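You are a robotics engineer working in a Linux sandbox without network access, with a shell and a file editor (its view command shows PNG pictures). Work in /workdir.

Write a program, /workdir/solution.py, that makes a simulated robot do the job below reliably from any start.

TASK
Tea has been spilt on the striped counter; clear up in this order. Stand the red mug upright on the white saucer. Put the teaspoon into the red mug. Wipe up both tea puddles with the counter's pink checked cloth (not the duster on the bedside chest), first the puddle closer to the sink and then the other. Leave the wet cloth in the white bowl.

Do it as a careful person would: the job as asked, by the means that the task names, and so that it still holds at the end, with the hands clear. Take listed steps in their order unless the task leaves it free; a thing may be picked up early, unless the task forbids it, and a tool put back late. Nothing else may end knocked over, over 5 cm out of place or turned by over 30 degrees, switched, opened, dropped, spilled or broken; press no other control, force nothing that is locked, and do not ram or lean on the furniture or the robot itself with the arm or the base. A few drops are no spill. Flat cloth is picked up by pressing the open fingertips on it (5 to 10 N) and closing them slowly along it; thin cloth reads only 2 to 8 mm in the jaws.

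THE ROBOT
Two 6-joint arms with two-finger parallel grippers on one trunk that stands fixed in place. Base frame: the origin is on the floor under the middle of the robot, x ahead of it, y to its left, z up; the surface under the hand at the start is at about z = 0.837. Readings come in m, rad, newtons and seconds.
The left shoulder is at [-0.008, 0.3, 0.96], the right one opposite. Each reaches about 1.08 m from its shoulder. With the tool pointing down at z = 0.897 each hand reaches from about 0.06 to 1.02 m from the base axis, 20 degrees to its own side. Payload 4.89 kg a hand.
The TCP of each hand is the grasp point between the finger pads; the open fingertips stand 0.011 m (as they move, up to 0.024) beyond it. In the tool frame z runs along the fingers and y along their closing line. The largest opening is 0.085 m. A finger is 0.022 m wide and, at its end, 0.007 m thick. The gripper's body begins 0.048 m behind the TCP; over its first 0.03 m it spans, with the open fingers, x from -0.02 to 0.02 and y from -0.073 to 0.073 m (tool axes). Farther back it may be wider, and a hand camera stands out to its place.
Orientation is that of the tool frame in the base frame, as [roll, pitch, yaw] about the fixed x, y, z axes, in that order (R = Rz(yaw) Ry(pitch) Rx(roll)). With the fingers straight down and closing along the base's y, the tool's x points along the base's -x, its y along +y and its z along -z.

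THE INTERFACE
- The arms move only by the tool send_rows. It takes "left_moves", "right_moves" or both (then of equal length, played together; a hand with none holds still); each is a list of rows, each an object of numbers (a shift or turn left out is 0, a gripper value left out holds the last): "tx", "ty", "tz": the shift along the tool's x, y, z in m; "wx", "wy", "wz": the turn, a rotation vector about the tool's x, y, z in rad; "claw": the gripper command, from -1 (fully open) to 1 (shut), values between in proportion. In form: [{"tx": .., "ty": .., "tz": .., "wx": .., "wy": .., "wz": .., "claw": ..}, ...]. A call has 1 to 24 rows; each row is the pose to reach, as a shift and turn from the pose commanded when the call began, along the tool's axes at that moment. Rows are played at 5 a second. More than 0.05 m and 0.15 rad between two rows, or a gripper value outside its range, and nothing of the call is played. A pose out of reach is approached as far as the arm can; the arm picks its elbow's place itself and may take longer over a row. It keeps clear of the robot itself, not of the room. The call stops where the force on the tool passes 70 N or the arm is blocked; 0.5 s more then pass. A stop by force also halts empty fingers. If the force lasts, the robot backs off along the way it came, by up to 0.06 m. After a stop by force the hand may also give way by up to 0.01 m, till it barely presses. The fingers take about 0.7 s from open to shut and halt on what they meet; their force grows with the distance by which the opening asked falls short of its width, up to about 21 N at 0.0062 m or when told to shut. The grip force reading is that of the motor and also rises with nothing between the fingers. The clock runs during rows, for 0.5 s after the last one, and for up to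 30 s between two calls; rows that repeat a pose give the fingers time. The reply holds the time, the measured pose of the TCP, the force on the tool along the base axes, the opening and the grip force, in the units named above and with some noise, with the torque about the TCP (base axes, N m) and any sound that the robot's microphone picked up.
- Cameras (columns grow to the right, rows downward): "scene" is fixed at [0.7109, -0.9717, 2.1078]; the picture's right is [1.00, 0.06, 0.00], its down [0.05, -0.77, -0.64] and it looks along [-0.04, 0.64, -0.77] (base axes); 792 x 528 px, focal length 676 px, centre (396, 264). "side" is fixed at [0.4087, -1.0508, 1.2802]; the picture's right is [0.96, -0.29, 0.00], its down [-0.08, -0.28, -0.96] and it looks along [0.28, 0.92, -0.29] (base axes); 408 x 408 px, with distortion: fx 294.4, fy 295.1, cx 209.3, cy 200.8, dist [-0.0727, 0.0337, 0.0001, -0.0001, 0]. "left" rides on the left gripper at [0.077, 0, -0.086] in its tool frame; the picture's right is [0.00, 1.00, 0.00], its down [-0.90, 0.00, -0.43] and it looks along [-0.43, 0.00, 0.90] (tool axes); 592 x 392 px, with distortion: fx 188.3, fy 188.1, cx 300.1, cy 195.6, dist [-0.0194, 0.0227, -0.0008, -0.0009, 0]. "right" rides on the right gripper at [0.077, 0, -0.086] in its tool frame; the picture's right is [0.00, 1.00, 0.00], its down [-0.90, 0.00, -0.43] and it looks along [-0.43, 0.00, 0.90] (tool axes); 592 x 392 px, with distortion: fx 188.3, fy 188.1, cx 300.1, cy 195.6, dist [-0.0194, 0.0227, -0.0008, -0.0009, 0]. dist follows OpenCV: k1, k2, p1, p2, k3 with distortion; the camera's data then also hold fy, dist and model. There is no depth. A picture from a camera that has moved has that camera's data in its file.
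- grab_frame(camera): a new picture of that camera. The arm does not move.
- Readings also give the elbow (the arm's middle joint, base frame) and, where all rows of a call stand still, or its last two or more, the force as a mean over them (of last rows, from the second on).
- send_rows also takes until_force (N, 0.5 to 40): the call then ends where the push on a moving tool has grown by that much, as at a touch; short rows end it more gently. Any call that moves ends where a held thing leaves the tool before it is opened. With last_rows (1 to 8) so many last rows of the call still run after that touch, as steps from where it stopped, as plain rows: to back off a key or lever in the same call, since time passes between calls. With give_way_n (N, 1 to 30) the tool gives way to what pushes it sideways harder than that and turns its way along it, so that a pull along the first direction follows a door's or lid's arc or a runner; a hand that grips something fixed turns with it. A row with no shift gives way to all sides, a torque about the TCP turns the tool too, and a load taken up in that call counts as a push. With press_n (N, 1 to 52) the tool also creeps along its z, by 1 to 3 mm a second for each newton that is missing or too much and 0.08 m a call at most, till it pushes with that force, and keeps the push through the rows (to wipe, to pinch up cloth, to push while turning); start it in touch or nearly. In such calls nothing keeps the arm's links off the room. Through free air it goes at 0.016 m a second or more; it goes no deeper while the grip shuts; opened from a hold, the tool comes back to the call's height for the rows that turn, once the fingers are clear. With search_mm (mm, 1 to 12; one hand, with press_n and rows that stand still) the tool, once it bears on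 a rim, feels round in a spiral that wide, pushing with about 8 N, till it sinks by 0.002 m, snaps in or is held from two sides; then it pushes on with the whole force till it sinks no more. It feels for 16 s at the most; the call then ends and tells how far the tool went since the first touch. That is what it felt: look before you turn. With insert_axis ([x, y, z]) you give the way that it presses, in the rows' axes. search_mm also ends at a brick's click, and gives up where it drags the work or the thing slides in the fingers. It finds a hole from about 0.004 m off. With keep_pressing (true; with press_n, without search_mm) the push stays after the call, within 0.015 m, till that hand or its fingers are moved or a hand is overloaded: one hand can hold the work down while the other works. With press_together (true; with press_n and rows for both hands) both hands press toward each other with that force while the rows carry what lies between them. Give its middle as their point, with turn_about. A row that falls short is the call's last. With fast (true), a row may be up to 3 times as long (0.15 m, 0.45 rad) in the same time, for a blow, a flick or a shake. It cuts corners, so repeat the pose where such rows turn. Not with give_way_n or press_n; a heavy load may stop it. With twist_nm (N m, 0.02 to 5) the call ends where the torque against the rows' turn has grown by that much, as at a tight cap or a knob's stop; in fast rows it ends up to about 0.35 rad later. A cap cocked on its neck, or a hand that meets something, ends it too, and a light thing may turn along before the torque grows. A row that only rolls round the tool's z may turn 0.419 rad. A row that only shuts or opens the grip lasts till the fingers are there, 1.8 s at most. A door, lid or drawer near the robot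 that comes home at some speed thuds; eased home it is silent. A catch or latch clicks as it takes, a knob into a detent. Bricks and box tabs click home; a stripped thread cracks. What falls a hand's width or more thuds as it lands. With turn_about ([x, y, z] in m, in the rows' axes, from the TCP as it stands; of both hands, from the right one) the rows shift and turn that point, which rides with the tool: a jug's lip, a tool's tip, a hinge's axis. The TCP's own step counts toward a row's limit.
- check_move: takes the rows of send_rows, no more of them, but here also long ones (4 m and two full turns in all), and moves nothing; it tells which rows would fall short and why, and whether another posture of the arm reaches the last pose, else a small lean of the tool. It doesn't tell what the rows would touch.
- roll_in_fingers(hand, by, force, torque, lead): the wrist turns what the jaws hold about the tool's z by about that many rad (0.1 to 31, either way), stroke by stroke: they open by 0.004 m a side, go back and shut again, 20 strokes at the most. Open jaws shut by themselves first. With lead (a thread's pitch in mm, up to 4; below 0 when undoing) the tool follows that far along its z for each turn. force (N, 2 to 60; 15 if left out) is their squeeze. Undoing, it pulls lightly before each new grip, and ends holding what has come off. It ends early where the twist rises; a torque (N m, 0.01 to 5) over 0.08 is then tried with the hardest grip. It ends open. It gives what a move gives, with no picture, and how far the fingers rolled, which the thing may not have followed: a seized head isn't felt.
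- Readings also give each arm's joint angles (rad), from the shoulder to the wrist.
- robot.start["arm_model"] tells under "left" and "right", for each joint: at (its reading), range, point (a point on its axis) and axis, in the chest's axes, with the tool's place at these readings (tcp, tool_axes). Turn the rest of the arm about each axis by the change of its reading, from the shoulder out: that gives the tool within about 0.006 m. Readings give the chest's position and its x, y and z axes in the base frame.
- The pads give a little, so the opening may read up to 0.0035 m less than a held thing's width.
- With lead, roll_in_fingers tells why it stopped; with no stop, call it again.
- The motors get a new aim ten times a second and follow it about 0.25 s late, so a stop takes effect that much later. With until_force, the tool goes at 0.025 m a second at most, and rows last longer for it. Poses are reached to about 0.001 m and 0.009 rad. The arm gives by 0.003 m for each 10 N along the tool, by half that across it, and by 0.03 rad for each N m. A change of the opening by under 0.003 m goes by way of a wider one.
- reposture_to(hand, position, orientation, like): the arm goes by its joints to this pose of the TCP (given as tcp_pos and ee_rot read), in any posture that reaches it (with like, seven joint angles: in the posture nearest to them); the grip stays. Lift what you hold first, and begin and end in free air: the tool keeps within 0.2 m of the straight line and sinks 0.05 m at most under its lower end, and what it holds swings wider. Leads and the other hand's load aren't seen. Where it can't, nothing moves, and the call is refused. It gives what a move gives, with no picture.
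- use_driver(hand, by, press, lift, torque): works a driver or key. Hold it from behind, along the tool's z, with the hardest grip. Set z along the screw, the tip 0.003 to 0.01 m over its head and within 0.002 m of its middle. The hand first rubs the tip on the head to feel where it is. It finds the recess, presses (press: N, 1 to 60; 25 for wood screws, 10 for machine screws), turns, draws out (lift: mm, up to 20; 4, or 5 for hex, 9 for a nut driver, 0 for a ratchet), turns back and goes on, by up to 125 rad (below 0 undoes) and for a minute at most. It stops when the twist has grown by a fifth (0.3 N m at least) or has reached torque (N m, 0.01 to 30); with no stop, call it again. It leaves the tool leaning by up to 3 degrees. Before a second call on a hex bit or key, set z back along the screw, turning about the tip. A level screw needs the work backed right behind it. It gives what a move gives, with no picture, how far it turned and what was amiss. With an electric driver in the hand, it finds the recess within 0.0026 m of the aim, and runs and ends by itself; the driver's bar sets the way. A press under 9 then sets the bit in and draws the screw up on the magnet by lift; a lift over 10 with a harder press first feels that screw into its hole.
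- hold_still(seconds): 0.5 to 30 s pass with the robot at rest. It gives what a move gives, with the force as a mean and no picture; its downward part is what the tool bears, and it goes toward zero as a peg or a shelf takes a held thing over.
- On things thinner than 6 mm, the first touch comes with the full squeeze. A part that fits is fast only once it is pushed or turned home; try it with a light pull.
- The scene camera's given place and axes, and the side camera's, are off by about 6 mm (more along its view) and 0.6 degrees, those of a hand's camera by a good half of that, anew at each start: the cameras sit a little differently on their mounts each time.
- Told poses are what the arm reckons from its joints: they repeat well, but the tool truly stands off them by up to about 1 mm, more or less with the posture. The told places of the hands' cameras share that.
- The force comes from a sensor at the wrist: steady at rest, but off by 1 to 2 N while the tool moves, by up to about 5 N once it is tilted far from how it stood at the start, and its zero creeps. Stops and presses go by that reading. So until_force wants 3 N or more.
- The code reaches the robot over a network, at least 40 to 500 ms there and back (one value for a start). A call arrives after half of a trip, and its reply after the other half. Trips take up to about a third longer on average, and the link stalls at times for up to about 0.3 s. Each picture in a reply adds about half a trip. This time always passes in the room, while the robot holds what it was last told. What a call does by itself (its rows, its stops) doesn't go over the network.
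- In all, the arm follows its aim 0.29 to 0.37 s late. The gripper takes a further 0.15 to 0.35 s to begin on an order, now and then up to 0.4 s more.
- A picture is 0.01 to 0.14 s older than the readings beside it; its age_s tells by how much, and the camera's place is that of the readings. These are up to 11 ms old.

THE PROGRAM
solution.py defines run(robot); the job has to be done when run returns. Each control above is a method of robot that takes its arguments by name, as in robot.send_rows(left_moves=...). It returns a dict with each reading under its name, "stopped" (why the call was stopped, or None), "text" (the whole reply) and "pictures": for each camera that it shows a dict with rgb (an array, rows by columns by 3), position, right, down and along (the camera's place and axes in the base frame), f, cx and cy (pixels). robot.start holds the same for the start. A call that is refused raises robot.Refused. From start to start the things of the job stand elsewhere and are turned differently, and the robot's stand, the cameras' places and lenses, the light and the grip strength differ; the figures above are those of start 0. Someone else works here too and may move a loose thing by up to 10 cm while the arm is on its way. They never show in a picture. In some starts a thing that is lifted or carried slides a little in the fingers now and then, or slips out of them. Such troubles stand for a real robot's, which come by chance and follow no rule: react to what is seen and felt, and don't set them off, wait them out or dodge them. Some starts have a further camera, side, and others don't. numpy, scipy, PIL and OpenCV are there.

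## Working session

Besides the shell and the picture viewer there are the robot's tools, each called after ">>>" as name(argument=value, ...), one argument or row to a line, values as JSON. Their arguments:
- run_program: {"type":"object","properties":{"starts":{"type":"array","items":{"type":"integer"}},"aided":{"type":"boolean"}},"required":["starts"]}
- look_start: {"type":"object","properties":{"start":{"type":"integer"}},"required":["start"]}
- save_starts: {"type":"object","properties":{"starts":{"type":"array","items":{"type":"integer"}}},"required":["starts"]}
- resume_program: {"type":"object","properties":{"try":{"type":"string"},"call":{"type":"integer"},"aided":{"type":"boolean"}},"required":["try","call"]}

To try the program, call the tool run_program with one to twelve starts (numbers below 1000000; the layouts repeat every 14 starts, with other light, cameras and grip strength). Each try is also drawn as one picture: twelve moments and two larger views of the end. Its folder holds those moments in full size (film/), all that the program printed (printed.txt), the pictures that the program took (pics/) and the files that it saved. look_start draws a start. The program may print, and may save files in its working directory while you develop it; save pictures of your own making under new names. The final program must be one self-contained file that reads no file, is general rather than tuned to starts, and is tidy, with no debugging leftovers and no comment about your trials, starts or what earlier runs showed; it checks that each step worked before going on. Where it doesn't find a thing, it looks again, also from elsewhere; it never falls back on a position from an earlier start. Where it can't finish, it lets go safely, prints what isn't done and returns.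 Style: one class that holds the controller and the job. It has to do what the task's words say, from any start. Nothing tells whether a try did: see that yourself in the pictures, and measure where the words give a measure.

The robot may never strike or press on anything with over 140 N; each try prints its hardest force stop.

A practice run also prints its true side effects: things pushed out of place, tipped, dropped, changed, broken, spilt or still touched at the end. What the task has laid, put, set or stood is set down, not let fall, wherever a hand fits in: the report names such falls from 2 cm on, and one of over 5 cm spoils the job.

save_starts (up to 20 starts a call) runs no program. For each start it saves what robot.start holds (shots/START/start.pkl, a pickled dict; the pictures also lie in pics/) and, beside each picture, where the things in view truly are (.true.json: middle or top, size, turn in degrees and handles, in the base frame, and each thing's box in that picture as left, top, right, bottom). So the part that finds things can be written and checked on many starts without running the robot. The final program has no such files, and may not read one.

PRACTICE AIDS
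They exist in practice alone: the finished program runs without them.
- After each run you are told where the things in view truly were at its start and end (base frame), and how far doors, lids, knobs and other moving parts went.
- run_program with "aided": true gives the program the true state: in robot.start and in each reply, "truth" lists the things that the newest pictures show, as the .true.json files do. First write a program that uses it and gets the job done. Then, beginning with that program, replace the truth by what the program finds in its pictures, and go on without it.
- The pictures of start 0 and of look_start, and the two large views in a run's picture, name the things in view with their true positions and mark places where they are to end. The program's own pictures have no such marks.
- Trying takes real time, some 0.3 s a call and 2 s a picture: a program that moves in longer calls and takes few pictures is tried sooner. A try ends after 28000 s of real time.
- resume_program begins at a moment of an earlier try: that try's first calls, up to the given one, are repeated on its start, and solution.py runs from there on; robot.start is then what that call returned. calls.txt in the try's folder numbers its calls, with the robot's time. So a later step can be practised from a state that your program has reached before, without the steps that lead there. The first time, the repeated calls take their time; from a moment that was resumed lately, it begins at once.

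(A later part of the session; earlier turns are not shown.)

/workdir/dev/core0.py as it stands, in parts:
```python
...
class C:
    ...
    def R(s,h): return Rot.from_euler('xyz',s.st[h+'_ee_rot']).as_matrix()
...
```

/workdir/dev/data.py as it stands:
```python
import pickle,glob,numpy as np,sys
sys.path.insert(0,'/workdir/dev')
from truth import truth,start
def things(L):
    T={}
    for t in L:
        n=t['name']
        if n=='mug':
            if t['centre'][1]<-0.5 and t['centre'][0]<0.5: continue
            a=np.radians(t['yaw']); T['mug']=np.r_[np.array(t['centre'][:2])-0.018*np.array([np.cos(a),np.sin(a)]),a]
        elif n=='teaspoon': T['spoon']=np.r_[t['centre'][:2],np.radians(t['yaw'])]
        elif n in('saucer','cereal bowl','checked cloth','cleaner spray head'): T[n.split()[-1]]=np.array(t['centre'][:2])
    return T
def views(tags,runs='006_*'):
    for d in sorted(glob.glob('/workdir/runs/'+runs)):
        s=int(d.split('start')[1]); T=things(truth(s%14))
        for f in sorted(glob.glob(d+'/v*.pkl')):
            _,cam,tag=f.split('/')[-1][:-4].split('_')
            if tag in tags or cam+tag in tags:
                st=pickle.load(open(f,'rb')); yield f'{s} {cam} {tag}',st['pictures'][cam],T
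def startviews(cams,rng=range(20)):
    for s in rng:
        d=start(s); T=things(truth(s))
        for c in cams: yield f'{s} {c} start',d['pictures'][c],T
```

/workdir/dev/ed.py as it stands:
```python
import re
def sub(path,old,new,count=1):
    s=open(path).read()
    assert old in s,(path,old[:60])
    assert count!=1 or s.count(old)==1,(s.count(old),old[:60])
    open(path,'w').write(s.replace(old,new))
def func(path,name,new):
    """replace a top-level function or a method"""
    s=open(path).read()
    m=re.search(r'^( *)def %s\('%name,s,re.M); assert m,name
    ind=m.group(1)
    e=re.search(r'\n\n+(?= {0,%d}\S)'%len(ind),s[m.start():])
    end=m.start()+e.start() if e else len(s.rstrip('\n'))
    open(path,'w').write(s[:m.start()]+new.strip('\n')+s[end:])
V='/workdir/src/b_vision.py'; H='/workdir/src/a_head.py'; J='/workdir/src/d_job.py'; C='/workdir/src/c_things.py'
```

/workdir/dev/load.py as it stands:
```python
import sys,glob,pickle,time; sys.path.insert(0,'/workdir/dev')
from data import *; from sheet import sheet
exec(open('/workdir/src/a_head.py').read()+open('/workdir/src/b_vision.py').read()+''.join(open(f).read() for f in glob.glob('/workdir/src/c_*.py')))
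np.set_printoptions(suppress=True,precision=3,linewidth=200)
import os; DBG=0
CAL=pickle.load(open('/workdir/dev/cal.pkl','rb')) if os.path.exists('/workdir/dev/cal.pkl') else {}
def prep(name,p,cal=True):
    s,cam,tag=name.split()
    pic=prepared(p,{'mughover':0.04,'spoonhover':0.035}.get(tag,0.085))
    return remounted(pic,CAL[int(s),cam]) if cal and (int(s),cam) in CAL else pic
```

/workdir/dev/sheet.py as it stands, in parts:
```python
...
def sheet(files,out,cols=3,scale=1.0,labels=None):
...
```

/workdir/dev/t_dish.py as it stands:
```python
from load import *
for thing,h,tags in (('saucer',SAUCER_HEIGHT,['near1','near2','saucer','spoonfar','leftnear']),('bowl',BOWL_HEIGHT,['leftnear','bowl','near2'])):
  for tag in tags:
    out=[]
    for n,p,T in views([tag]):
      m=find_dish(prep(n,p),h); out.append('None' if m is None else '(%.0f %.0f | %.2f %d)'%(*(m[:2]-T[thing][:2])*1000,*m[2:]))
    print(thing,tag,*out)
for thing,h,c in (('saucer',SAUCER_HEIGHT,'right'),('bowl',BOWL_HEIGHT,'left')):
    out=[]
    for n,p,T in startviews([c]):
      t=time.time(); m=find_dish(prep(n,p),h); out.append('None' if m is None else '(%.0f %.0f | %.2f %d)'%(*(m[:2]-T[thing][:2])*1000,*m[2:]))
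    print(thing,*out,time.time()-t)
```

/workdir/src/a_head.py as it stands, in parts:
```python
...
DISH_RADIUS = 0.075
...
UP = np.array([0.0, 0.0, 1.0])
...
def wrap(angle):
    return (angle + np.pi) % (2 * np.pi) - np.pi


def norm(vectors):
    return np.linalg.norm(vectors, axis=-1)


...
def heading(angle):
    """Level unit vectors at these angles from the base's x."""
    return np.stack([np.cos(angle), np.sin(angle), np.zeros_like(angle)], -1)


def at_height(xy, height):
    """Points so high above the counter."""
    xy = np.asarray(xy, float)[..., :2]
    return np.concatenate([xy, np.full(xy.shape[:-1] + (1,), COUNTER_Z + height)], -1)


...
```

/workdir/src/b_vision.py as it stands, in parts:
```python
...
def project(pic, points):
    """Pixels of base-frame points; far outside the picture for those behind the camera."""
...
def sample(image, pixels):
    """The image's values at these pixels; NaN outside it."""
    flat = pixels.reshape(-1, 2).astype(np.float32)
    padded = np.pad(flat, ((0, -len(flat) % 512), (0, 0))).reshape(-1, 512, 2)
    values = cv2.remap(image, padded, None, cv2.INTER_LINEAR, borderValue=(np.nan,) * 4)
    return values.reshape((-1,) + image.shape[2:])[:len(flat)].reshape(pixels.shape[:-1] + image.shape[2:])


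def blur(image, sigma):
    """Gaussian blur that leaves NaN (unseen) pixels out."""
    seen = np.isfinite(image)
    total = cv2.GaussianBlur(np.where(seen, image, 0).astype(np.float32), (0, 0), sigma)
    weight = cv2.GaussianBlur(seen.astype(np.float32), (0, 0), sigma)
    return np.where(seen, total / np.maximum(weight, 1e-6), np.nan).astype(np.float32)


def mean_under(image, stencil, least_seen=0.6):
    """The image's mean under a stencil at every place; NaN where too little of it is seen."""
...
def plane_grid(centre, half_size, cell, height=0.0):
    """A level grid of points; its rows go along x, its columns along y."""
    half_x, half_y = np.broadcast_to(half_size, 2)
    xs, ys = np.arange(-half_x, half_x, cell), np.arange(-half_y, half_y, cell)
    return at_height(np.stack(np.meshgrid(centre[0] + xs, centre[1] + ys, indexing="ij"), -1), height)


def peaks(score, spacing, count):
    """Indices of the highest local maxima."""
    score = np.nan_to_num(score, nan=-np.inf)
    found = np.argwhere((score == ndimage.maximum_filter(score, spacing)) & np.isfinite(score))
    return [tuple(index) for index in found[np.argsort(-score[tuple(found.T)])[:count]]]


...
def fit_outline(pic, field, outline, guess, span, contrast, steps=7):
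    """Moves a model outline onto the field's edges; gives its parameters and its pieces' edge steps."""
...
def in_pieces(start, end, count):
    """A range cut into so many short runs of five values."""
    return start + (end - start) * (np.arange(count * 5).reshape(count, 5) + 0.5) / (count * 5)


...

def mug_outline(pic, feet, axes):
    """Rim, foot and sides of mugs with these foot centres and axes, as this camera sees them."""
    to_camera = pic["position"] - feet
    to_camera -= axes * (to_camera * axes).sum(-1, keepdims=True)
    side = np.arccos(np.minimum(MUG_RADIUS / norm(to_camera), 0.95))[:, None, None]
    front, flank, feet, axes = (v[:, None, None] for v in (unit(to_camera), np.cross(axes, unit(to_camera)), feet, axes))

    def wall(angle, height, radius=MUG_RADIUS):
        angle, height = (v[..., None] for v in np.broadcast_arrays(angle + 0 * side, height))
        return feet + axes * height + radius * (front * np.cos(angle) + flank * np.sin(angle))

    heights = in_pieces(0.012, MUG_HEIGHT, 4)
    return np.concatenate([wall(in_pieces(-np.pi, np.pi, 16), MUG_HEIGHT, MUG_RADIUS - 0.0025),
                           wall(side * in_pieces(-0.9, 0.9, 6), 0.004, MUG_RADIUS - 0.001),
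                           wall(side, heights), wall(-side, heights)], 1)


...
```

```bash
cd /workdir/dev; python3 - <<'E'
from ed import *
func(V,'find_dish','''
def whiteness(tone):
    """High for white china, lit or shaded; low for the beige counter and for dark or coloured things."""
    red, green, blue = np.moveaxis(tone, -1, 0)
    limit = np.minimum(green + 1.1, 0.45 - 2 * np.abs(red - green))
    return np.clip(np.minimum(blue - red, limit), -0.08, 0.25)


def find_dish(pic, height, near=None, within=0.16):
    """Centre of the white dish whose rim is so high (the saucer or the bowl), or None."""
    cell = 0.004
    centre, within = (pic["position"][:2], 0.45) if near is None else (near[:2], within)
    grid = plane_grid(centre, within + 0.1, cell, height)
    field = np.dstack([2 * whiteness(pic["tone"]), pic["tone"][..., 1]])
    field[ndimage.binary_dilation(rosy(pic["tone"]), iterations=2)] = np.nan
    top = sample(blur(field, 1.0), project(pic, grid))[..., 0]
    radius = np.hypot(*np.mgrid[-24:25, -24:25]) * cell
    score = (mean_under(top, (radius > 0.05) & (radius < 0.072), 0.2)
             - mean_under(top, (radius > 0.078) & (radius < 0.096), 0.2))
    score[norm(grid[..., :2] - centre) > within] = np.nan
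    ring = heading(in_pieces(0, 2 * np.pi, 36))

    def rim(places, out=0.0):
        return at_height(places, height - 0.001)[..., None, None, :] + (DISH_RADIUS + out) * ring

    best, most = None, 0.0
    for index in peaks(score, 9, 4):
        place, steps = fit_outline(pic, field, rim, grid[index][:2], (0.015, 0.015), 0.2, steps=11)
        inner, outer = (sample(field, project(pic, rim(place, out)))[..., 0].mean(1) for out in (-0.004, 0.004))
        seen = np.isfinite(steps + inner + outer)
        share = np.sum((inner - outer > 0.06) & (steps > 0.08)) / max(seen.sum(), 14)
        if share > most:
            best, most = np.r_[place, share, seen.sum()], share
    return best
''')
sub(V,'''def mug_outline(''','''def rosy(tone):
    """Pixels of the red mug or the pink cloth."""
    smooth = blur(tone, 1.0)
    return (smooth[..., 0] - smooth[..., 1] > 0.25) & (smooth[..., 2] - smooth[..., 1] > -0.03)


def mug_outline(''')
open(C,'w').write('''def spoon_shape():
    """The spoon's outline as pieces of (along from its middle to the bowl, across, up)."""
    along = in_pieces(-0.068, 0.02, 6)
    handle = [np.stack([along, side * np.interp(along, [-0.07, -0.045, 0.0], [0.0028, 0.0036, 0.0024]),
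                        np.interp(along, [-0.07, 0.01], [0.003, 0.01])], -1) for side in (-1, 1)]
    angle = in_pieces(-2.8, 2.8, 12)
    bowl = np.stack([0.0472 + 0.0228 * np.cos(angle), 0.0142 * np.sin(angle) * (1 - 0.1 * np.cos(angle)),
                     np.full_like(angle, 0.011)], -1)
    return np.concatenate(handle + [bowl])


def lying_spoon(places, shape):
    """Points of the spoon's own frame, for spoons lying at these (x, y, heading of the bowl)."""
    axes = np.stack([heading(places[:, 2]), heading(places[:, 2] + np.pi / 2), np.tile(UP, (len(places), 1))], 1)
    return at_height(places, 0.0)[:, None, None] + shape @ axes[:, None]


def find_spoon(pic, near=None, within=0.16):
    """The teaspoon lying on the counter: (x, y, heading of its bowl), or None."""
    cell = 0.002
    centre, within = (pic["position"][:2], 0.3) if near is None else (near[:2], within)
    grid = plane_grid(centre, within + 0.08, cell, 0.008)
    top = sample(blur(pic["tone"], 0.6), project(pic, grid))
    grey = blur(top[..., 1], 0.6)
    filled = np.nan_to_num(grey)

    def standing_out(size):
        level = cv2.medianBlur(np.uint8(np.clip(filled * 80 + 200, 0, 255)), size) / 80.0 - 2.5
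        return np.where(level > -0.75, np.clip(np.maximum(level - grey, (grey - level) / 2), 0, 0.45), np.nan)

    thin, wide = standing_out(9), standing_out(33)
    thin[np.isnan(wide)] = np.nan
    coloured = blur(np.maximum(np.abs(top[..., 0] - top[..., 1]), top[..., 1] - top[..., 2]), 3.0) > 0.15
    thin[coloured], wide[coloured] = 0, 0
    offsets = np.mgrid[-44:45, -44:45] * cell
    angles, scores = np.radians(np.arange(0, 360, 4.0)), []
    for angle in angles:
        along = offsets[0] * np.cos(angle) + offsets[1] * np.sin(angle)
        across = np.abs(offsets[1] * np.cos(angle) - offsets[0] * np.sin(angle))
        shaft, oval = (along > -0.068) & (along < 0.018), np.hypot((along - 0.047) / 0.023, across / 0.0145)
        handle = mean_under(thin, shaft & (across < 0.002)) - mean_under(thin, shaft & (across > 0.006) & (across < 0.016))
        bowl = mean_under(wide, oval < 1) - mean_under(wide, (oval > 1.15) & (oval < 1.7))
        scores.append(np.nan_to_num(np.sqrt(np.maximum(handle, 0) * np.maximum(bowl, 0))).astype(np.float32))
    scores, shape = np.array(scores), spoon_shape()
    best, most = None, 0.0
    for i, j in peaks(scores.max(0), 25, 3):
        guess = [*grid[i, j, :2], angles[scores[:, i, j].argmax()]]
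        place, steps = fit_outline(pic, pic["tone"][..., 1].copy(), lambda places: lying_spoon(places, shape),
                                   guess, (0.003, 0.003, 0.05), 0.3, steps=5)
        merit = scores[:, i, j].max() * np.sum(steps > 0.1) / max(np.isfinite(steps).sum(), 16)
        if merit > most:
            best, most = np.r_[place, merit, np.sum(steps > 0.1)], merit
    return best


''')
E
sed -i 's/startviews(\[c\])/startviews([c],range(40))/' t_dish.py; python3 t_dish.py
cat > t_spoon.py <<'E'
from load import *
def one(n,p,T):
    pic=prep(n,p); m=find_spoon(pic)
    # hide the true spoon -> best false merit
    uv=project(pic,lying_spoon(T['spoon'][None],spoon_shape())).reshape(-1,2)
    k=cv2.dilate(cv2.fillPoly(np.zeros(p['rgb'].shape[:2],np.uint8),[cv2.convexHull(np.int32(uv))],1),np.ones((15,15)))>0
    pic['tone'][k]=np.nan; f=find_spoon(pic)
    return 'None' if m is None else '(%.0f %.0f %.0f° | %.2f %d | %.2f)'%(*(m[:2]-T['spoon'][:2])*1000,np.degrees(wrap(m[2]-T['spoon'][2])),*m[3:],0 if f is None else f[3])
for tag in ['spoonfar','spoon','spoonhover']:
    t=time.time(); print(tag,*[one(*v) for v in views([tag])],time.time()-t)
print(*[one(*v) for v in startviews(['left'],range(40))])
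E
python3 t_spoon.py
```

```text
saucer near1 (0 2 | 1.00 26) (3 -1 | 1.00 36) (-1 0 | 1.00 36) (0 -3 | 1.00 36) (-1 -0 | 0.89 36) (1 0 | 1.00 36) (-1 -0 | 1.00 36) (2 0 | 0.89 36)
saucer near2 (-0 1 | 0.83 36) (0 2 | 0.92 36) (-0 -0 | 0.89 36) (-1 -1 | 1.00 36) (-1 -1 | 0.89 36) (1 -1 | 1.00 36) (-1 -0 | 1.00 36) (2 -0 | 0.86 36)
saucer saucer (1 1 | 0.97 36) (1 1 | 1.00 36) (-0 -1 | 0.97 36) (-1 -1 | 1.00 36) (-1 -1 | 1.00 36) (1 -0 | 1.00 36) (-1 -0 | 1.00 36) (2 -0 | 1.00 36)
saucer spoonfar (1 1 | 0.83 36) (1 0 | 1.00 36) (-0 -1 | 1.00 36) (-1 -1 | 1.00 36) (-1 -3 | 1.00 36) (1 -1 | 1.00 28) (-1 -1 | 1.00 36) (2 -1 | 1.00 36)
saucer leftnear (-134 416 | 0.50 16) (-190 388 | 0.56 16) (-160 223 | 0.45 22) (-207 142 | 0.57 11) (-35 672 | 0.39 36) (-51 754 | 0.42 36) (-202 557 | 0.36 36) (-206 515 | 0.53 15)
bowl leftnear (-0 -4 | 0.97 36) (1 -1 | 1.00 36) (1 2 | 1.00 36) (3 2 | 0.83 30) (3 1 | 0.83 36) (0 0 | 0.86 36) (2 1 | 0.81 36) (1 3 | 1.00 36)
bowl bowl (-0 -4 | 1.00 36) (1 1 | 0.92 36) (1 3 | 0.92 36) (3 2 | 0.94 36) (3 0 | 0.92 36) (0 -0 | 0.92 36) (3 1 | 0.97 36) (1 3 | 1.00 36)
bowl near2 (284 -781 | 0.57 10) (212 -449 | 0.73 15) (-174 -638 | 0.73 26) (110 -539 | 0.47 36) (244 -464 | 0.64 10) (54 -725 | 0.39 36) (313 -325 | 0.71 13) (219 -461 | 0.73 15)
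saucer (-2 -1 | 1.00 36) (0 1 | 0.97 36) (3 -1 | 0.86 36) (-329 -122 | 0.67 15) (0 -1 | 0.89 36) (-1 -1 | 0.94 36) (1 -0 | 1.00 36) (-1 -1 | 1.00 30) (2 -0 | 1.00 36) (2 -1 | 0.92 36) (-3 -4 | 0.92 36) (-1 -2 | 1.00 18) (-2 1 | 0.86 36) (2 2 | 0.89 36) (-3 3 | 1.00 36) (-5 -1 | 0.78 36) (4 4 | 0.83 36) (-230 -263 | 0.73 22) (3 -2 | 1.00 36) (0 0 | 0.92 36) (-5 0 | 1.00 36) (3 9 | 1.00 23) (-0 -6 | 1.00 36) (5 -5 | 1.00 32) (2 -2 | 0.97 36) (3 -3 | 0.83 36) (-9 -2 | 0.83 36) (1 -4 | 1.00 36) (-2 -6 | 1.00 27) (0 -5 | 0.81 36) (3 3 | 0.86 36) (-234 -268 | 0.75 24) (3 4 | 1.00 36) (1 -5 | 1.00 36) (-2 -8 | 0.94 36) (7 -2 | 0.94 36) (2 -3 | 1.00 36) (1 -1 | 0.92 36) (3 4 | 1.00 36) (3 -0 | 1.00 36) 0.1727151870727539
bowl (5 0 | 1.00 36) (-0 -3 | 1.00 29) (3 0 | 1.00 32) (1 2 | 1.00 36) (5 2 | 0.97 36) (3 1 | 1.00 36) (0 0 | 1.00 36) (4 2 | 1.00 36) (1 4 | 1.00 36) (1 11 | 0.56 32) (1 -0 | 1.00 34) (-2 -4 | 1.00 36) (3 0 | 0.81 36) (2 -5 | 1.00 36) (3 -7 | 0.83 36) (3 -7 | 1.00 36) (1 -2 | 0.92 36) (1 -5 | 1.00 36) (-2 -1 | 1.00 36) (2 -6 | 1.00 36) (-6 -3 | 1.00 36) (-1 1 | 1.00 21) (-3 1 | 0.97 36) (2 -10 | 1.00 36) (-1 9 | 1.00 36) (-2 -3 | 1.00 36) (2 5 | 0.75 36) (3 -2 | 1.00 36) (2 6 | 1.00 36) (6 2 | 1.00 36) (-1 -2 | 1.00 31) (-1 -1 | 1.00 36) (1 -4 | 1.00 18) (-5 -1 | 1.00 36) (-1 -1 | 1.00 36) (-6 -2 | 0.94 36) (-1 -3 | 1.00 36) (-1 -4 | 1.00 36) (3 -4 | 1.00 36) (-6 -1 | 1.00 36) 0.1892843246459961
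spoonfar (1 2 0° | 0.24 24 | 0.11) (0 -1 -1° | 0.24 24 | 0.11) (0 -1 0° | 0.26 23 | 0.07) (130 -187 -158° | 0.10 17 | 0.10) (-0 402 169° | 0.10 15 | 0.10) (-162 447 -115° | 0.10 15 | 0.10) (-0 -0 -1° | 0.21 22 | 0.11) (2 2 1° | 0.23 24 | 0.10) 57.50694251060486
spoon (38 305 48° | 0.09 16 | 0.09) (-28 136 -69° | 0.10 14 | 0.10) (-1 -4 4° | 0.17 18 | 0.10) (-16 1 -173° | 0.09 15 | 0.05) (-1 -2 -0° | 0.23 22 | 0.06) (1 1 -1° | 0.24 21 | 0.07) (175 -295 -50° | 0.09 14 | 0.09) (-7 -11 -1° | 0.11 17 | 0.03) 57.24384832382202
spoonhover (-35 -4 -168° | 0.08 13 | 0.04) (-83 153 -101° | 0.07 11 | 0.07) (8 -4 -5° | 0.10 10 | 0.08) (-30 4 22° | 0.08 13 | 0.04) (17 66 -179° | 0.07 16 | 0.06) (25 49 175° | 0.08 16 | 0.05) (-84 -19 -38° | 0.08 9 | 0.07) (-24 -18 -33° | 0.09 17 | 0.09) 57.24372172355652
(1 5 3° | 0.18 20 | 0.10) (2 -5 -4° | 0.19 19 | 0.07) (-192 -34 24° | 0.10 18 | 0.10) (2 5 2° | 0.18 21 | 0.04) (5 -0 -3° | 0.20 21 | 0.09) (4 4 1° | 0.19 22 | 0.05) (3 3 3° | 0.19 22 | 0.07) (5 -1 -4° | 0.21 20 | 0.07) (2 3 -2° | 0.14 21 | 0.05) (0 4 0° | 0.22 24 | 0.11) (-2 6 3° | 0.13 19 | 0.03) (-2 -2 -0° | 0.24 23 | 0.07) (2 -7 2° | 0.15 21 | 0.04) (1 -3 1° | 0.16 20 | 0.03) (4 8 2° | 0.18 22 | 0.07) (3 -6 -5° | 0.19 20 | 0.06) (0 1 -2° | 0.26 21 | 0.04) (0 -4 -0° | 0.16 23 | 0.08) (-0 4 5° | 0.18 18 | 0.12) (2 -1 1° | 0.20 22 | 0.05) (-2 -0 1° | 0.12 21 | 0.07) (-3 3 2° | 0.27 23 | 0.07) (-5 1 3° | 0.20 24 | 0.07) (5 -6 4° | 0.20 20 | 0.09) (0 8 -5° | 0.16 18 | 0.09) (-4 -4 -3° | 0.22 23 | 0.05) (7 4 5° | 0.25 22 | 0.06) (-1 2 4° | 0.21 21 | 0.12) (2 5 -4° | 0.10 19 | 0.04) (6 -2 -3° | 0.27 22 | 0.08) (3 -2 4° | 0.19 23 | 0.11) (-1 6 -0° | 0.21 24 | 0.10) (31 -18 4° | 0.05 9 | 0.05) (-7 5 -2° | 0.16 19 | 0.10) (-3 8 1° | 0.18 22 | 0.08) (-6 -5 -3° | 0.18 21 | 0.09) (-3 -6 0° | 0.14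 20 | 0.06) (-6 -0 -4° | 0.14 18 | 0.10) (3 3 2° | 0.16 22 | 0.07) (-7 -5 -3° | 0.16 17 | 0.04)
```

```bash
cd /workdir/dev; cat > t_v.py <<'E'
from load import *
L=[];N=[]
S,A=np.meshgrid(np.arange(0.1,-0.1,-0.0007),np.arange(-0.04,0.04,0.0007),indexing='ij')
for n,p,T in list(views(['spoonfar']))+list(views(['spoon']))+list(views(['spoonhover']))+list(startviews(['left'],[2,8,10,20,28,32,36,37])):
    pic=prep(n,p); G=lying_spoon(T['spoon'][None],np.stack([S,A,0*S+0.009],-1))[0]
    im=np.uint8(np.nan_to_num(sample(p['rgb'].astype(np.float32),project(pic,G))))
    hid=np.isnan(sample(pic['tone'],project(pic,G))[...,0]); im[hid,2]=im[hid,2]//2
    for q in spoon_shape().reshape(-1,3)[::3]: im[int((0.1-q[0])/.0007),int((q[1]+.04)/.0007)]=(0,255,0)
    L+=[im];N+=[n.split()[0]]
sheet(L,'a.png',16,labels=N)
E
python3 t_v.py
```

```text
(no output)
```

View /workdir/dev/a.png

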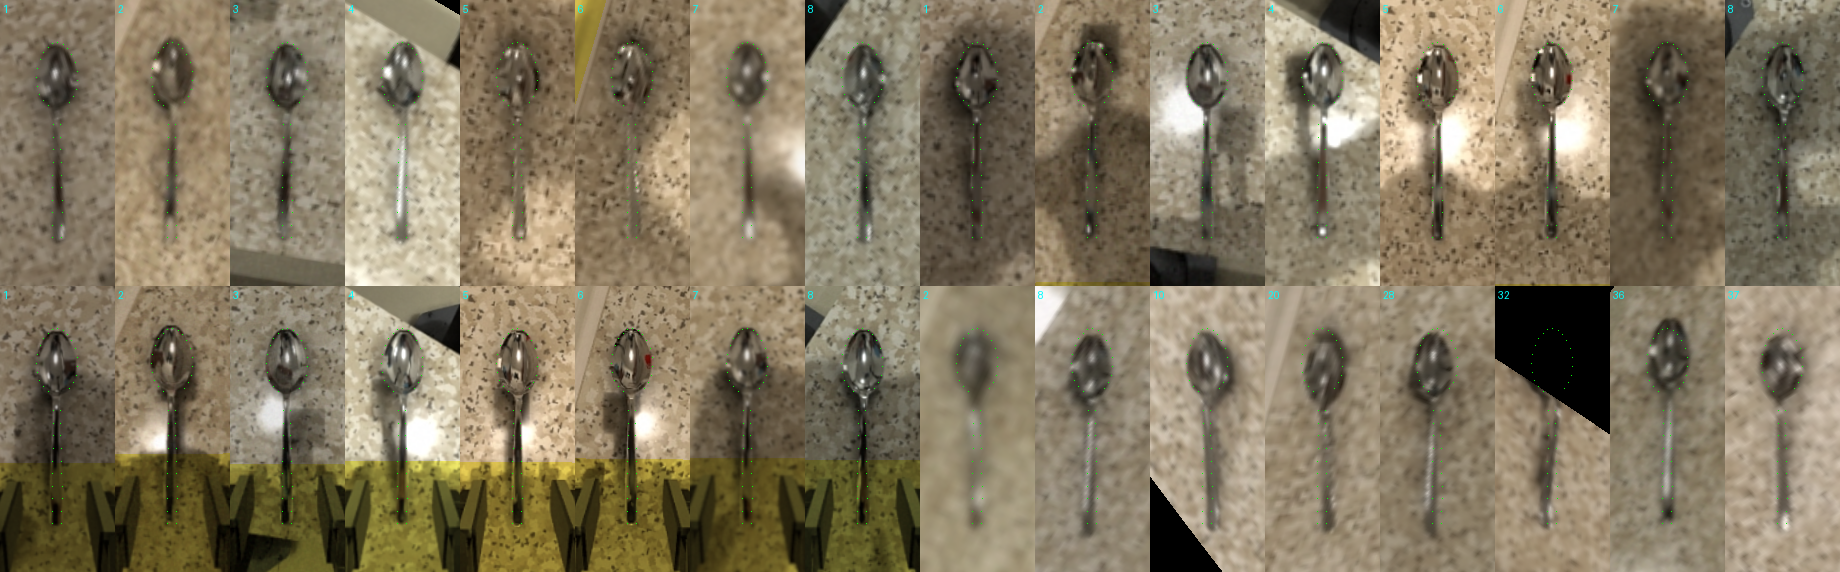

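```bash
cd /workdir/dev; python3 - <<'E'
from ed import *
func(C,'find_spoon','''
def local_median(image, size, scale):
    """Median over square windows, for values within 127 / scale of 0."""
    levels = np.uint8(np.clip(np.nan_to_num(image) * scale + 128, 0, 255))
    return (cv2.medianBlur(levels, size).astype(np.float32) - 128) / scale


def steel_signs(pic, grid):
    """Top-view layers: edge direction (two), contrast, greyness, and whatever is unlike the counter."""
    top = sample(pic["tone"], project(pic, grid))
    light, colour = blur(top[..., 1], 0.8), blur(top, 1.5)
    edge = (np.gradient(light, axis=0) + 1j * np.gradient(light, axis=1)) ** 2
    weight = 1 / (np.abs(edge) + 2 * np.median(np.append(np.abs(edge)[np.isfinite(edge)], 0.001)))
    darker = local_median(light, 41, 60) - light
    cool = colour[..., 2] - colour[..., 0]
    unlike = np.maximum(np.abs(colour[..., 0] - colour[..., 1]) - 0.1, -1.25 - colour[..., 1])
    return np.dstack([edge.real * weight, edge.imag * weight, np.clip(np.maximum(darker, -darker / 2), 0, 0.4),
                      np.clip(cool - local_median(cool, 41, 300), -0.1, 0.15), np.clip(10 * unlike, 0, 1)])


def seen_mean(values, axis):
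    """Mean of the seen values, drawn towards 0 where under half of them are seen."""
    return np.nansum(values, axis) / np.maximum(np.isfinite(values).sum(axis), values.shape[axis] / 2)


def find_spoon(pics, near, within=0.16):
    """The teaspoon lying on the counter: (x, y, heading of its bowl), or None."""
    cell = 0.00125
    grid = plane_grid(near, np.add(within, 0.08), cell, 0.009)
    signs = seen_mean(np.array([steel_signs(pic, grid) for pic in pics]), 0).astype(np.float32)
    signs[signs[..., 0] == 0] = np.nan
    shape = spoon_shape()
    tangents = np.gradient(shape, axis=1)[:, ::2].reshape(-1, 3)
    normals = np.arctan2(tangents[:, 1], tangents[:, 0]) + np.pi / 2
    handle, bowl = shape[:, ::2].reshape(2, -1, 3)
    middle = bowl.mean(0)
    probes = np.array([handle, bowl, handle * [1, 0.3, 1], handle + np.sign(handle) * [0, 0.008, 0],
                       middle + (bowl - middle) * np.resize([0.85, 0.35, 0.65], 36)[:, None],
                       middle + (bowl - middle) * [1.3, 1.45, 1]])

    def merit(places, dbg=False):
        values = sample(signs, (lying_spoon(places, probes) - grid[0, 0])[..., 1::-1] / cell)
        double = 2 * (places[:, 2, None, None] + normals.reshape(2, -1)[[0, 1, 0, 0, 1, 1]])
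        aligned = seen_mean(values[..., 0] * np.cos(double) + values[..., 1] * np.sin(double), 2).T
        contrast, grey, unlike = seen_mean(values[..., 2:], 2).T
        if dbg: return np.array([aligned[0], aligned[3], aligned[1], aligned[5], contrast[2], contrast[3], contrast[4], contrast[5], grey[2]-grey[3], grey[4]-grey[5], unlike[3], unlike[5]]).T
        shaft = aligned[0] - np.maximum(aligned[3], 0) + contrast[2] - contrast[3] + 2 * (grey[2] - grey[3])
        scoop = aligned[1] + 2 * (contrast[4] - contrast[5]) + 3 * (grey[4] - grey[5])
        return np.sqrt(np.maximum(shaft, 0) * np.maximum(scoop, 0)) - 0.4 * (unlike[3] + unlike[5])

    spot = np.nan_to_num(signs[..., 2] + signs[..., 3])
    spot = blur(spot, 8) - blur(spot, 20) - 0.2 * blur(np.nan_to_num(signs[..., 4]), 20)
    angles = np.radians(np.arange(0, 360, 2.5))
    nudges = np.array(list(itertools.product((-1, 0, 1), repeat=3)))
    found = []
    for index in peaks(spot, 21, 12):
        places = np.column_stack([(grid[index] - middle[0] * heading(angles))[:, :2], angles])
        places = (places[:, None] + nudges[1::3] * 0.003).reshape(-1, 3)
        places = places[np.argsort(-merit(places))[:12]]
        for step in (0.003, 0.002, 0.002, 0.001, 0.001, 0.0005):
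            places = (places[:, None] + nudges * [step, step, 15 * step]).reshape(-1, 3)
            places = places[np.argsort(-merit(places))[:4]]
        found.append(places[0])
    found = np.array(found)
    if DBG: return found, merit(found), merit(found, True)
    return found[merit(found).argmax()] if merit(found).max() > 0.6 else None
''')
E
cat > t_spoon.py <<'E'
from load import *
import load; load.DBG=1
ROWS=[]
def one(vs,near,within):
    T=vs[0][2]; f,m,X=find_spoon([prep(n,p) for n,p,_ in vs],T['spoon'][:2] if near is None else near,within)
    d=norm(f[:,:2]-T['spoon'][:2]); ok=(d<0.015)&(abs(wrap(f[:,2]-T['spoon'][2]))<0.15)
    ROWS.extend(np.c_[ok,m,X])
    if not ok.any(): return '(MISS %s %.2f)'%(vs[0][0],m.max())
    k=np.where(ok,m,-9).argmax()
    return '(%.0f %.0f %.0f° %.2f/%.2f)'%(*(f[k,:2]-T['spoon'][:2])*1000,np.degrees(wrap(f[k,2]-T['spoon'][2])),m[k],m[~ok].max())
for tag in ['spoonfar','spoon','spoonhover']:
    t=time.time(); print(tag,*[one([v],None,0.16) for v in views([tag])],time.time()-t)
t=time.time(); print('multi',*[one(list(views(['spoonfar','near2','leftnear'],f'006_start{s}')),(0.5,0),(0.25,0.45)) for s in range(1,9)],time.time()-t)
print(*[one([v],(0.5,0),(0.25,0.45)) for v in startviews(['left'],range(40))])
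np.save('spoon_rows.npy',ROWS); R=np.array(ROWS)
print('true',R[R[:,0]==1].mean(0),'\n',R[R[:,0]==1].std(0)); F=R[R[:,0]==0]; print(F[np.argsort(-F[:,1])[:10]])
E
python3 t_spoon.py
```

```text
spoonfar (1 1 -1° 1.03/0.50) (1 2 0° 1.07/0.56) (-1 -1 2° 1.09/0.55) (-1 -0 -0° 0.88/0.53) (-2 -13 -3° 0.42/0.46) (-1 -1 -2° 0.53/0.45) (-3 -1 -1° 1.15/0.70) (1 -1 0° 1.16/0.57) 6.849398851394653
spoon (5 3 0° 0.67/0.78) (MISS 2 right spoon 0.72) (-0 -1 -0° 1.14/0.71) (5 3 -6° 0.56/0.61) (-0 1 -1° 0.94/0.53) (1 1 -1° 1.01/0.57) (3 5 -2° 0.44/0.60) (-2 -4 0° 0.74/0.45) 6.63034200668335
spoonhover (1 1 -0° 1.02/0.46) (1 4 -3° 0.87/0.52) (1 -2 0° 0.94/0.70) (6 -5 -6° 0.63/0.43) (-1 1 -1° 0.82/0.37) (0 -1 -1° 0.86/0.37) (MISS 7 right spoonhover 0.76) (1 -1 0° 1.02/0.50) 7.091390609741211
multi (1 1 -1° 0.90/0.37) (2 4 1° 0.98/0.39) (-1 -1 3° 0.67/0.37) (6 -2 -3° 0.56/0.49) (-0 2 -2° 0.64/0.51) (-0 -1 -2° 0.81/0.41) (3 1 -2° 0.79/0.44) (2 1 0° 0.90/0.48) 8.761513948440552
(3 1 0° 1.16/0.75) (-1 -3 0° 1.04/0.54) (3 2 2° 0.64/0.78) (2 5 -1° 0.95/0.96) (7 2 1° 1.03/0.67) (3 -1 -0° 1.02/1.01) (-0 4 -2° 1.04/0.50) (5 2 0° 1.22/1.00) (1 3 -0° 1.10/0.65) (-1 3 -0° 1.09/0.51) (0 1 -1° 0.98/0.56) (-1 -2 2° 1.24/0.60) (2 -7 -1° 0.86/0.54) (2 -5 -3° 0.99/0.56) (5 4 1° 1.15/0.52) (1 -4 -0° 1.11/0.68) (4 1 1° 1.12/0.51) (-1 -4 -2° 0.98/0.63) (-3 2 1° 1.05/0.75) (1 -6 -0° 0.99/0.60) (-5 -9 -2° 0.97/1.05) (-3 -0 -1° 1.04/0.53) (-3 -2 1° 1.19/0.63) (1 -5 -2° 1.14/0.72) (-3 3 0° 1.03/0.68) (-1 -3 -0° 1.10/0.94) (3 6 -1° 1.13/0.58) (-0 5 -2° 1.13/0.60) (-0 6 1° 1.10/0.60) (5 -0 -0° 1.19/0.85) (-1 -2 1° 1.12/0.72) (0 7 -1° 1.07/0.77) (MISS 32 left start 0.50) (-5 -2 -0° 0.95/0.62) (-2 2 -2° 0.93/0.70) (-7 -4 0° 1.09/0.97) (-4 -8 1° 1.12/0.99) (-1 -1 -2° 1.06/0.77) (3 1 0° 1.15/1.03) (-5 -3 1° 1.10/0.55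)
true [1.    0.958 0.605 0.032 0.652 0.112 0.285 0.064 0.308 0.078 0.005 0.022 0.001 0.001] 
 [0.    0.197 0.132 0.078 0.169 0.105 0.071 0.042 0.05  0.034 0.035 0.036 0.004 0.005]
[[ 0.     1.054  0.542 -0.03   0.269 -0.012  0.4    0.032  0.353  0.08   0.058  0.089  0.     0.   ]
 [ 0.     1.029  0.616 -0.033  0.427  0.163  0.397  0.035  0.296  0.081  0.01   0.068  0.     0.   ]
 [ 0.     1.009  0.715 -0.002  0.598  0.12   0.389  0.183  0.4    0.191  0.061  0.041  0.202  0.   ]
 [ 0.     1.004  0.36  -0.045  0.63   0.338  0.228  0.07   0.371  0.065  0.042  0.147  0.     0.005]
 [ 0.     1.001  0.668 -0.039  0.362 -0.063  0.4    0.043  0.334  0.121  0.099  0.01   0.     0.   ]
 [ 0.     0.999  0.703  0.102  0.411  0.082  0.4    0.173  0.379  0.092  0.079  0.119  0.379  0.   ]
 [ 0.     0.986  0.676  0.174  0.533  0.228  0.4    0.215  0.398  0.108  0.099  0.131  0.419  0.   ]
 [ 0.     0.968  0.389 -0.024  0.545  0.053  0.25   0.084  0.311  0.078  0.064  0.129  0.     0.023]
 [ 0.     0.957  0.46   0.007  0.443 -0.026  0.394  0.218  0.353  0.071  0.04   0.132  0.098  0.   ]
 [ 0.     0.939  0.625  0.003  0.544  0.101  0.4    0.218  0.394  0.131  0.048  0.132  0.471  0.05 ]]
```

```bash
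cd /workdir/dev; cat > t_v.py <<'E'
from load import *
import load; load.DBG=1
L=[];N=[]
for n,p,T in list(views(['spoon'],'006_start[1247]'))+list(views(['spoonhover'],'006_start[47]'))+list(startviews(['left'],[3,5,7,20,35,38])):
    pic=prep(n,p)
    f,m,X=find_spoon([pic],*(((0.5,0),(0.25,0.45)) if 'start' in n else (T['spoon'][:2],0.16)))
    d=norm(f[:,:2]-T['spoon'][:2]); ok=(d<0.015)&(abs(wrap(f[:,2]-T['spoon'][2]))<0.15)
    b=f[np.where(ok&('start' in n),-9,m).argmax()]
    G=plane_grid(b,0.16,0.00125,0.009)
    im=np.uint8(np.nan_to_num(sample(p['rgb'].astype(np.float32),project(pic,G))))
    for q in lying_spoon(b[None],spoon_shape()).reshape(-1,3)[::2]: im[tuple(np.int32((q-G[0,0])[:2]/.00125))]=(0,255,0)
    s=np.nan_to_num(steel_signs(pic,G))
    L+=[im,np.uint8(np.clip(np.dstack([s[...,2]*600,s[...,2]*600,s[...,3]*1500]),0,255))];N+=[n,n]
sheet(L,'a.png',6,labels=N)
E
python3 t_v.py
```

```text
(no output)
```

View /workdir/dev/a.png

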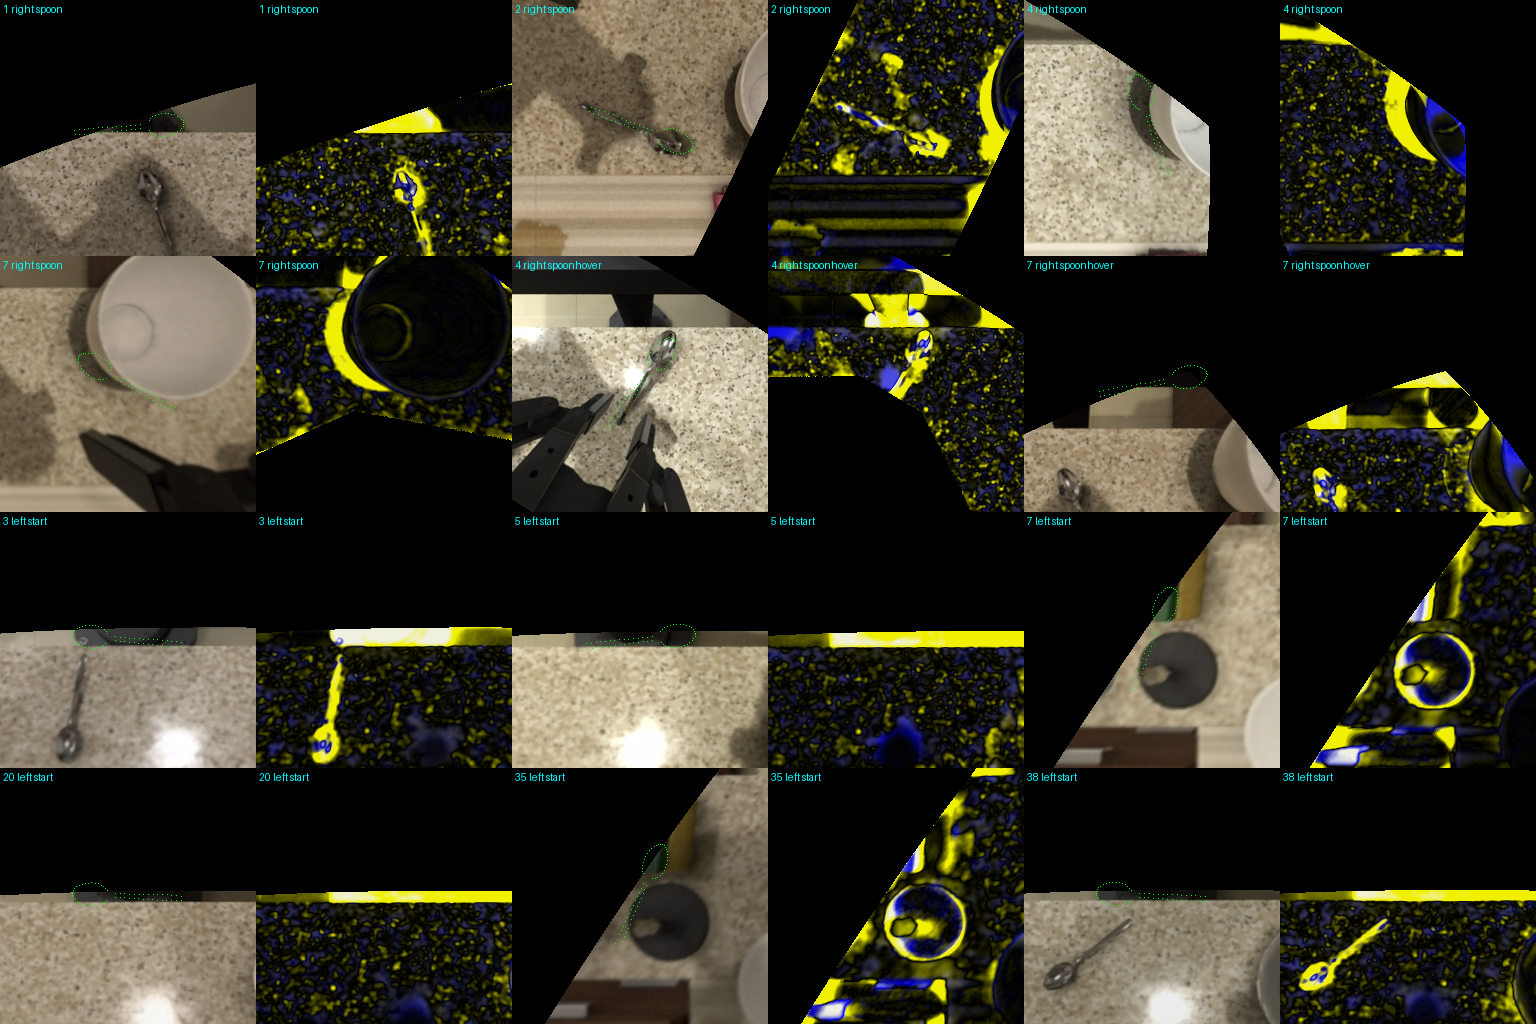

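```bash
cd /workdir/dev; python3 - <<'E'
from ed import *
func(C,'spoon_shape','''
def spoon_shape():
    """The spoon's outline [side, handle or bowl, point] as (along towards the bowl, across, up)."""
    along = np.linspace(-0.067, 0.018, 20)
    handle = np.stack([along, np.interp(along, [-0.07, -0.045, 0.0], [0.0028, 0.0034, 0.0024]),
                       np.interp(along, [-0.07, 0.01], [0.003, 0.01])], -1)
    angle = np.linspace(0.07, 2.75, 20)
    bowl = np.stack([0.0472 + 0.0228 * np.cos(angle), 0.0142 * np.sin(angle) * (1 - 0.1 * np.cos(angle)),
                     np.full_like(angle, 0.011)], -1)
    return np.array([handle, bowl]) * np.array([[1, 1, 1], [1, -1, 1]])[:, None, None]
''')
func(C,'lying_spoon','''
def lying_spoon(places, points):
    """Points of the spoon's own frame, for spoons lying at these (x, y, heading of the bowl)."""
    axes = np.stack([heading(places[:, 2]), heading(places[:, 2] + np.pi / 2), np.tile(UP, (len(places), 1))], 1)
    return (at_height(places, 0.0)[:, None] + points.reshape(-1, 3) @ axes).reshape((-1,) + points.shape)
''')
func(C,'find_spoon','''
def spoon_like_places(edges, grid, cell, shape, normals):
    """The places where the edge directions best follow both sides of a spoon's handle and bowl."""
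    margin, bins = int(0.075 / cell), 12
    facing = [blur(np.nan_to_num(edges @ heading(2 * np.pi * k / bins)[:2]), 0.8) for k in range(bins)]
    angles, scores = np.radians(np.arange(0, 360, 3.0)), []
    for angle in angles:
        shifts = np.rint(lying_spoon(np.array([[0, 0, angle]]), shape)[0, ..., :2] / cell).astype(int)
        layers = np.rint((normals + angle) / np.pi * bins).astype(int) % bins
        sums = np.array([sum(facing[k][margin + i:i - margin:2, margin + j:j - margin:2]
                             for (i, j), k in zip(shifts[part], layers[part])) for part in np.ndindex(2, 2)])
        scores.append(sums.min(0) + sums.mean(0))
    scores, centres = np.array(scores), grid[margin:-margin:2, margin:-margin:2]
    return [[*centres[i, j, :2], angles[scores[:, i, j].argmax()]] for i, j in peaks(scores.max(0), 7, 25)]


def find_spoon(pics, near, within=0.16):
    """The teaspoon lying on the counter: (x, y, heading of its bowl), or None."""
    cell = 0.00125
    grid = plane_grid(near, np.add(within, 0.08), cell, 0.009)
    signs = seen_mean(np.array([steel_signs(pic, grid) for pic in pics]), 0).astype(np.float32)
    signs[signs[..., 0] == 0] = np.nan
    shape = spoon_shape()
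    tangents = np.gradient(shape, axis=2)
    normals = np.arctan2(tangents[..., 1], tangents[..., 0]) + np.pi / 2
    probes = np.array([shape, shape * [1, 0.5, 1], shape + np.sign(shape) * [0, 0.008, 0]])

    def merit(places):
        values = sample(signs, (lying_spoon(places, probes) - grid[0, 0])[..., 1::-1] / cell)
        double = 2 * (places[:, 2, None, None, None, None] + normals)
        values[..., 1] = values[..., 0] * np.cos(double) + values[..., 1] * np.sin(double)
        (aligned, _, streaked), (_, inside, outside), _, (_, _, unlike) = np.moveaxis(seen_mean(values[..., 1:], 4), (4, 1), (0, 1))
        parts = aligned - 0.5 * np.maximum(streaked, 0) + inside - outside - unlike
        return (parts.min((1, 2)) + parts.mean((1, 2))) / 2

    nudges = np.array(list(itertools.product((-1, 0, 1), repeat=3))) * [1, 1, 15]
    places = np.array(spoon_like_places(signs[..., :2], grid, cell, shape, normals))
    for step in (0.0015, 0.001, 0.0005):
        tried = places[:, None] + step * nudges
        merits = merit(tried.reshape(-1, 3)).reshape(len(places), -1)
        places = tried[np.arange(len(places)), merits.argmax(1)]
    if DBG: return places, merits.max(1), merits
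    return places[merits.max(1).argmax()] if merits.max() > 0.42 else None
''')
E
sed -i '/^np.save/,$d' t_spoon.py; python3 t_spoon.py
```

```text
spoonfar (1 1 -1° 0.81/0.40) (2 4 0° 0.84/0.30) (-0 -1 2° 0.89/0.36) (-1 1 1° 0.58/0.26) (2 4 -3° 0.33/0.23) (0 1 -2° 0.30/0.21) (-1 -1 -1° 0.89/0.42) (3 0 -1° 0.87/0.44) 2.165599822998047
spoon (0 2 0° 0.53/0.36) (1 10 -2° 0.41/0.39) (0 -0 0° 0.91/0.33) (-1 0 1° 0.45/0.61) (-1 -7 -2° 0.62/0.35) (1 1 -1° 0.78/0.45) (-3 4 6° 0.37/0.34) (1 0 1° 0.64/0.30) 2.0527467727661133
spoonhover (1 1 -0° 0.72/0.36) (2 3 -1° 0.66/0.38) (-0 -1 1° 0.60/0.29) (-1 0 1° 0.61/0.08) (0 0 1° 0.78/0.37) (1 1 -2° 0.73/0.36) (-1 -1 -1° 0.55/0.32) (1 -1 -0° 0.81/0.34) 2.166949510574341
multi (1 -0 -0° 0.65/0.41) (2 3 0° 0.76/0.25) (-1 1 -2° 0.47/0.28) (-2 0 0° 0.40/0.28) (-1 -3 -2° 0.46/0.37) (-0 -0 -2° 0.57/0.25) (-1 -0 0° 0.58/0.32) (1 1 1° 0.68/0.27) 8.483293294906616
(2 3 0° 0.92/0.44) (0 -3 0° 0.79/0.49) (MISS 2 left start 0.61) (2 4 -1° 0.59/0.66) (5 2 1° 0.96/0.50) (4 3 1° 0.74/0.42) (-1 8 -2° 0.77/0.41) (4 2 0° 1.04/0.51) (0 3 2° 0.74/0.48) (-0 4 -0° 0.86/0.41) (-0 2 -1° 0.59/0.34) (-1 -3 1° 1.03/0.42) (2 -6 -1° 0.58/0.41) (3 -5 -4° 0.51/0.52) (4 3 0° 0.79/0.44) (2 -4 -0° 0.89/0.55) (3 -1 1° 1.00/0.26) (2 -4 -1° 0.68/0.53) (-4 1 1° 1.00/0.45) (0 -5 -0° 0.65/0.43) (-4 0 0° 0.70/0.44) (-3 -1 -1° 0.90/0.39) (-3 -2 0° 0.98/0.47) (3 -3 -1° 0.81/0.41) (-3 5 -1° 0.78/0.53) (-1 -3 -0° 1.03/0.36) (2 2 -2° 0.79/0.38) (-2 5 -1° 0.79/0.35) (-2 5 0° 0.72/0.43) (6 -0 0° 1.07/0.51) (-0 -0 1° 0.91/0.53) (-2 7 -0° 0.87/0.45) (MISS 32 left start 0.45) (-5 -1 -0° 0.73/0.54) (-2 4 -2° 0.68/0.55) (-6 -4 0° 0.89/0.55) (-3 -7 0° 0.78/0.38) (-3 -2 -1° 0.68/0.50) (4 -2 -0° 0.76/0.42) (-4 -4 1° 1.07/0.47)
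```

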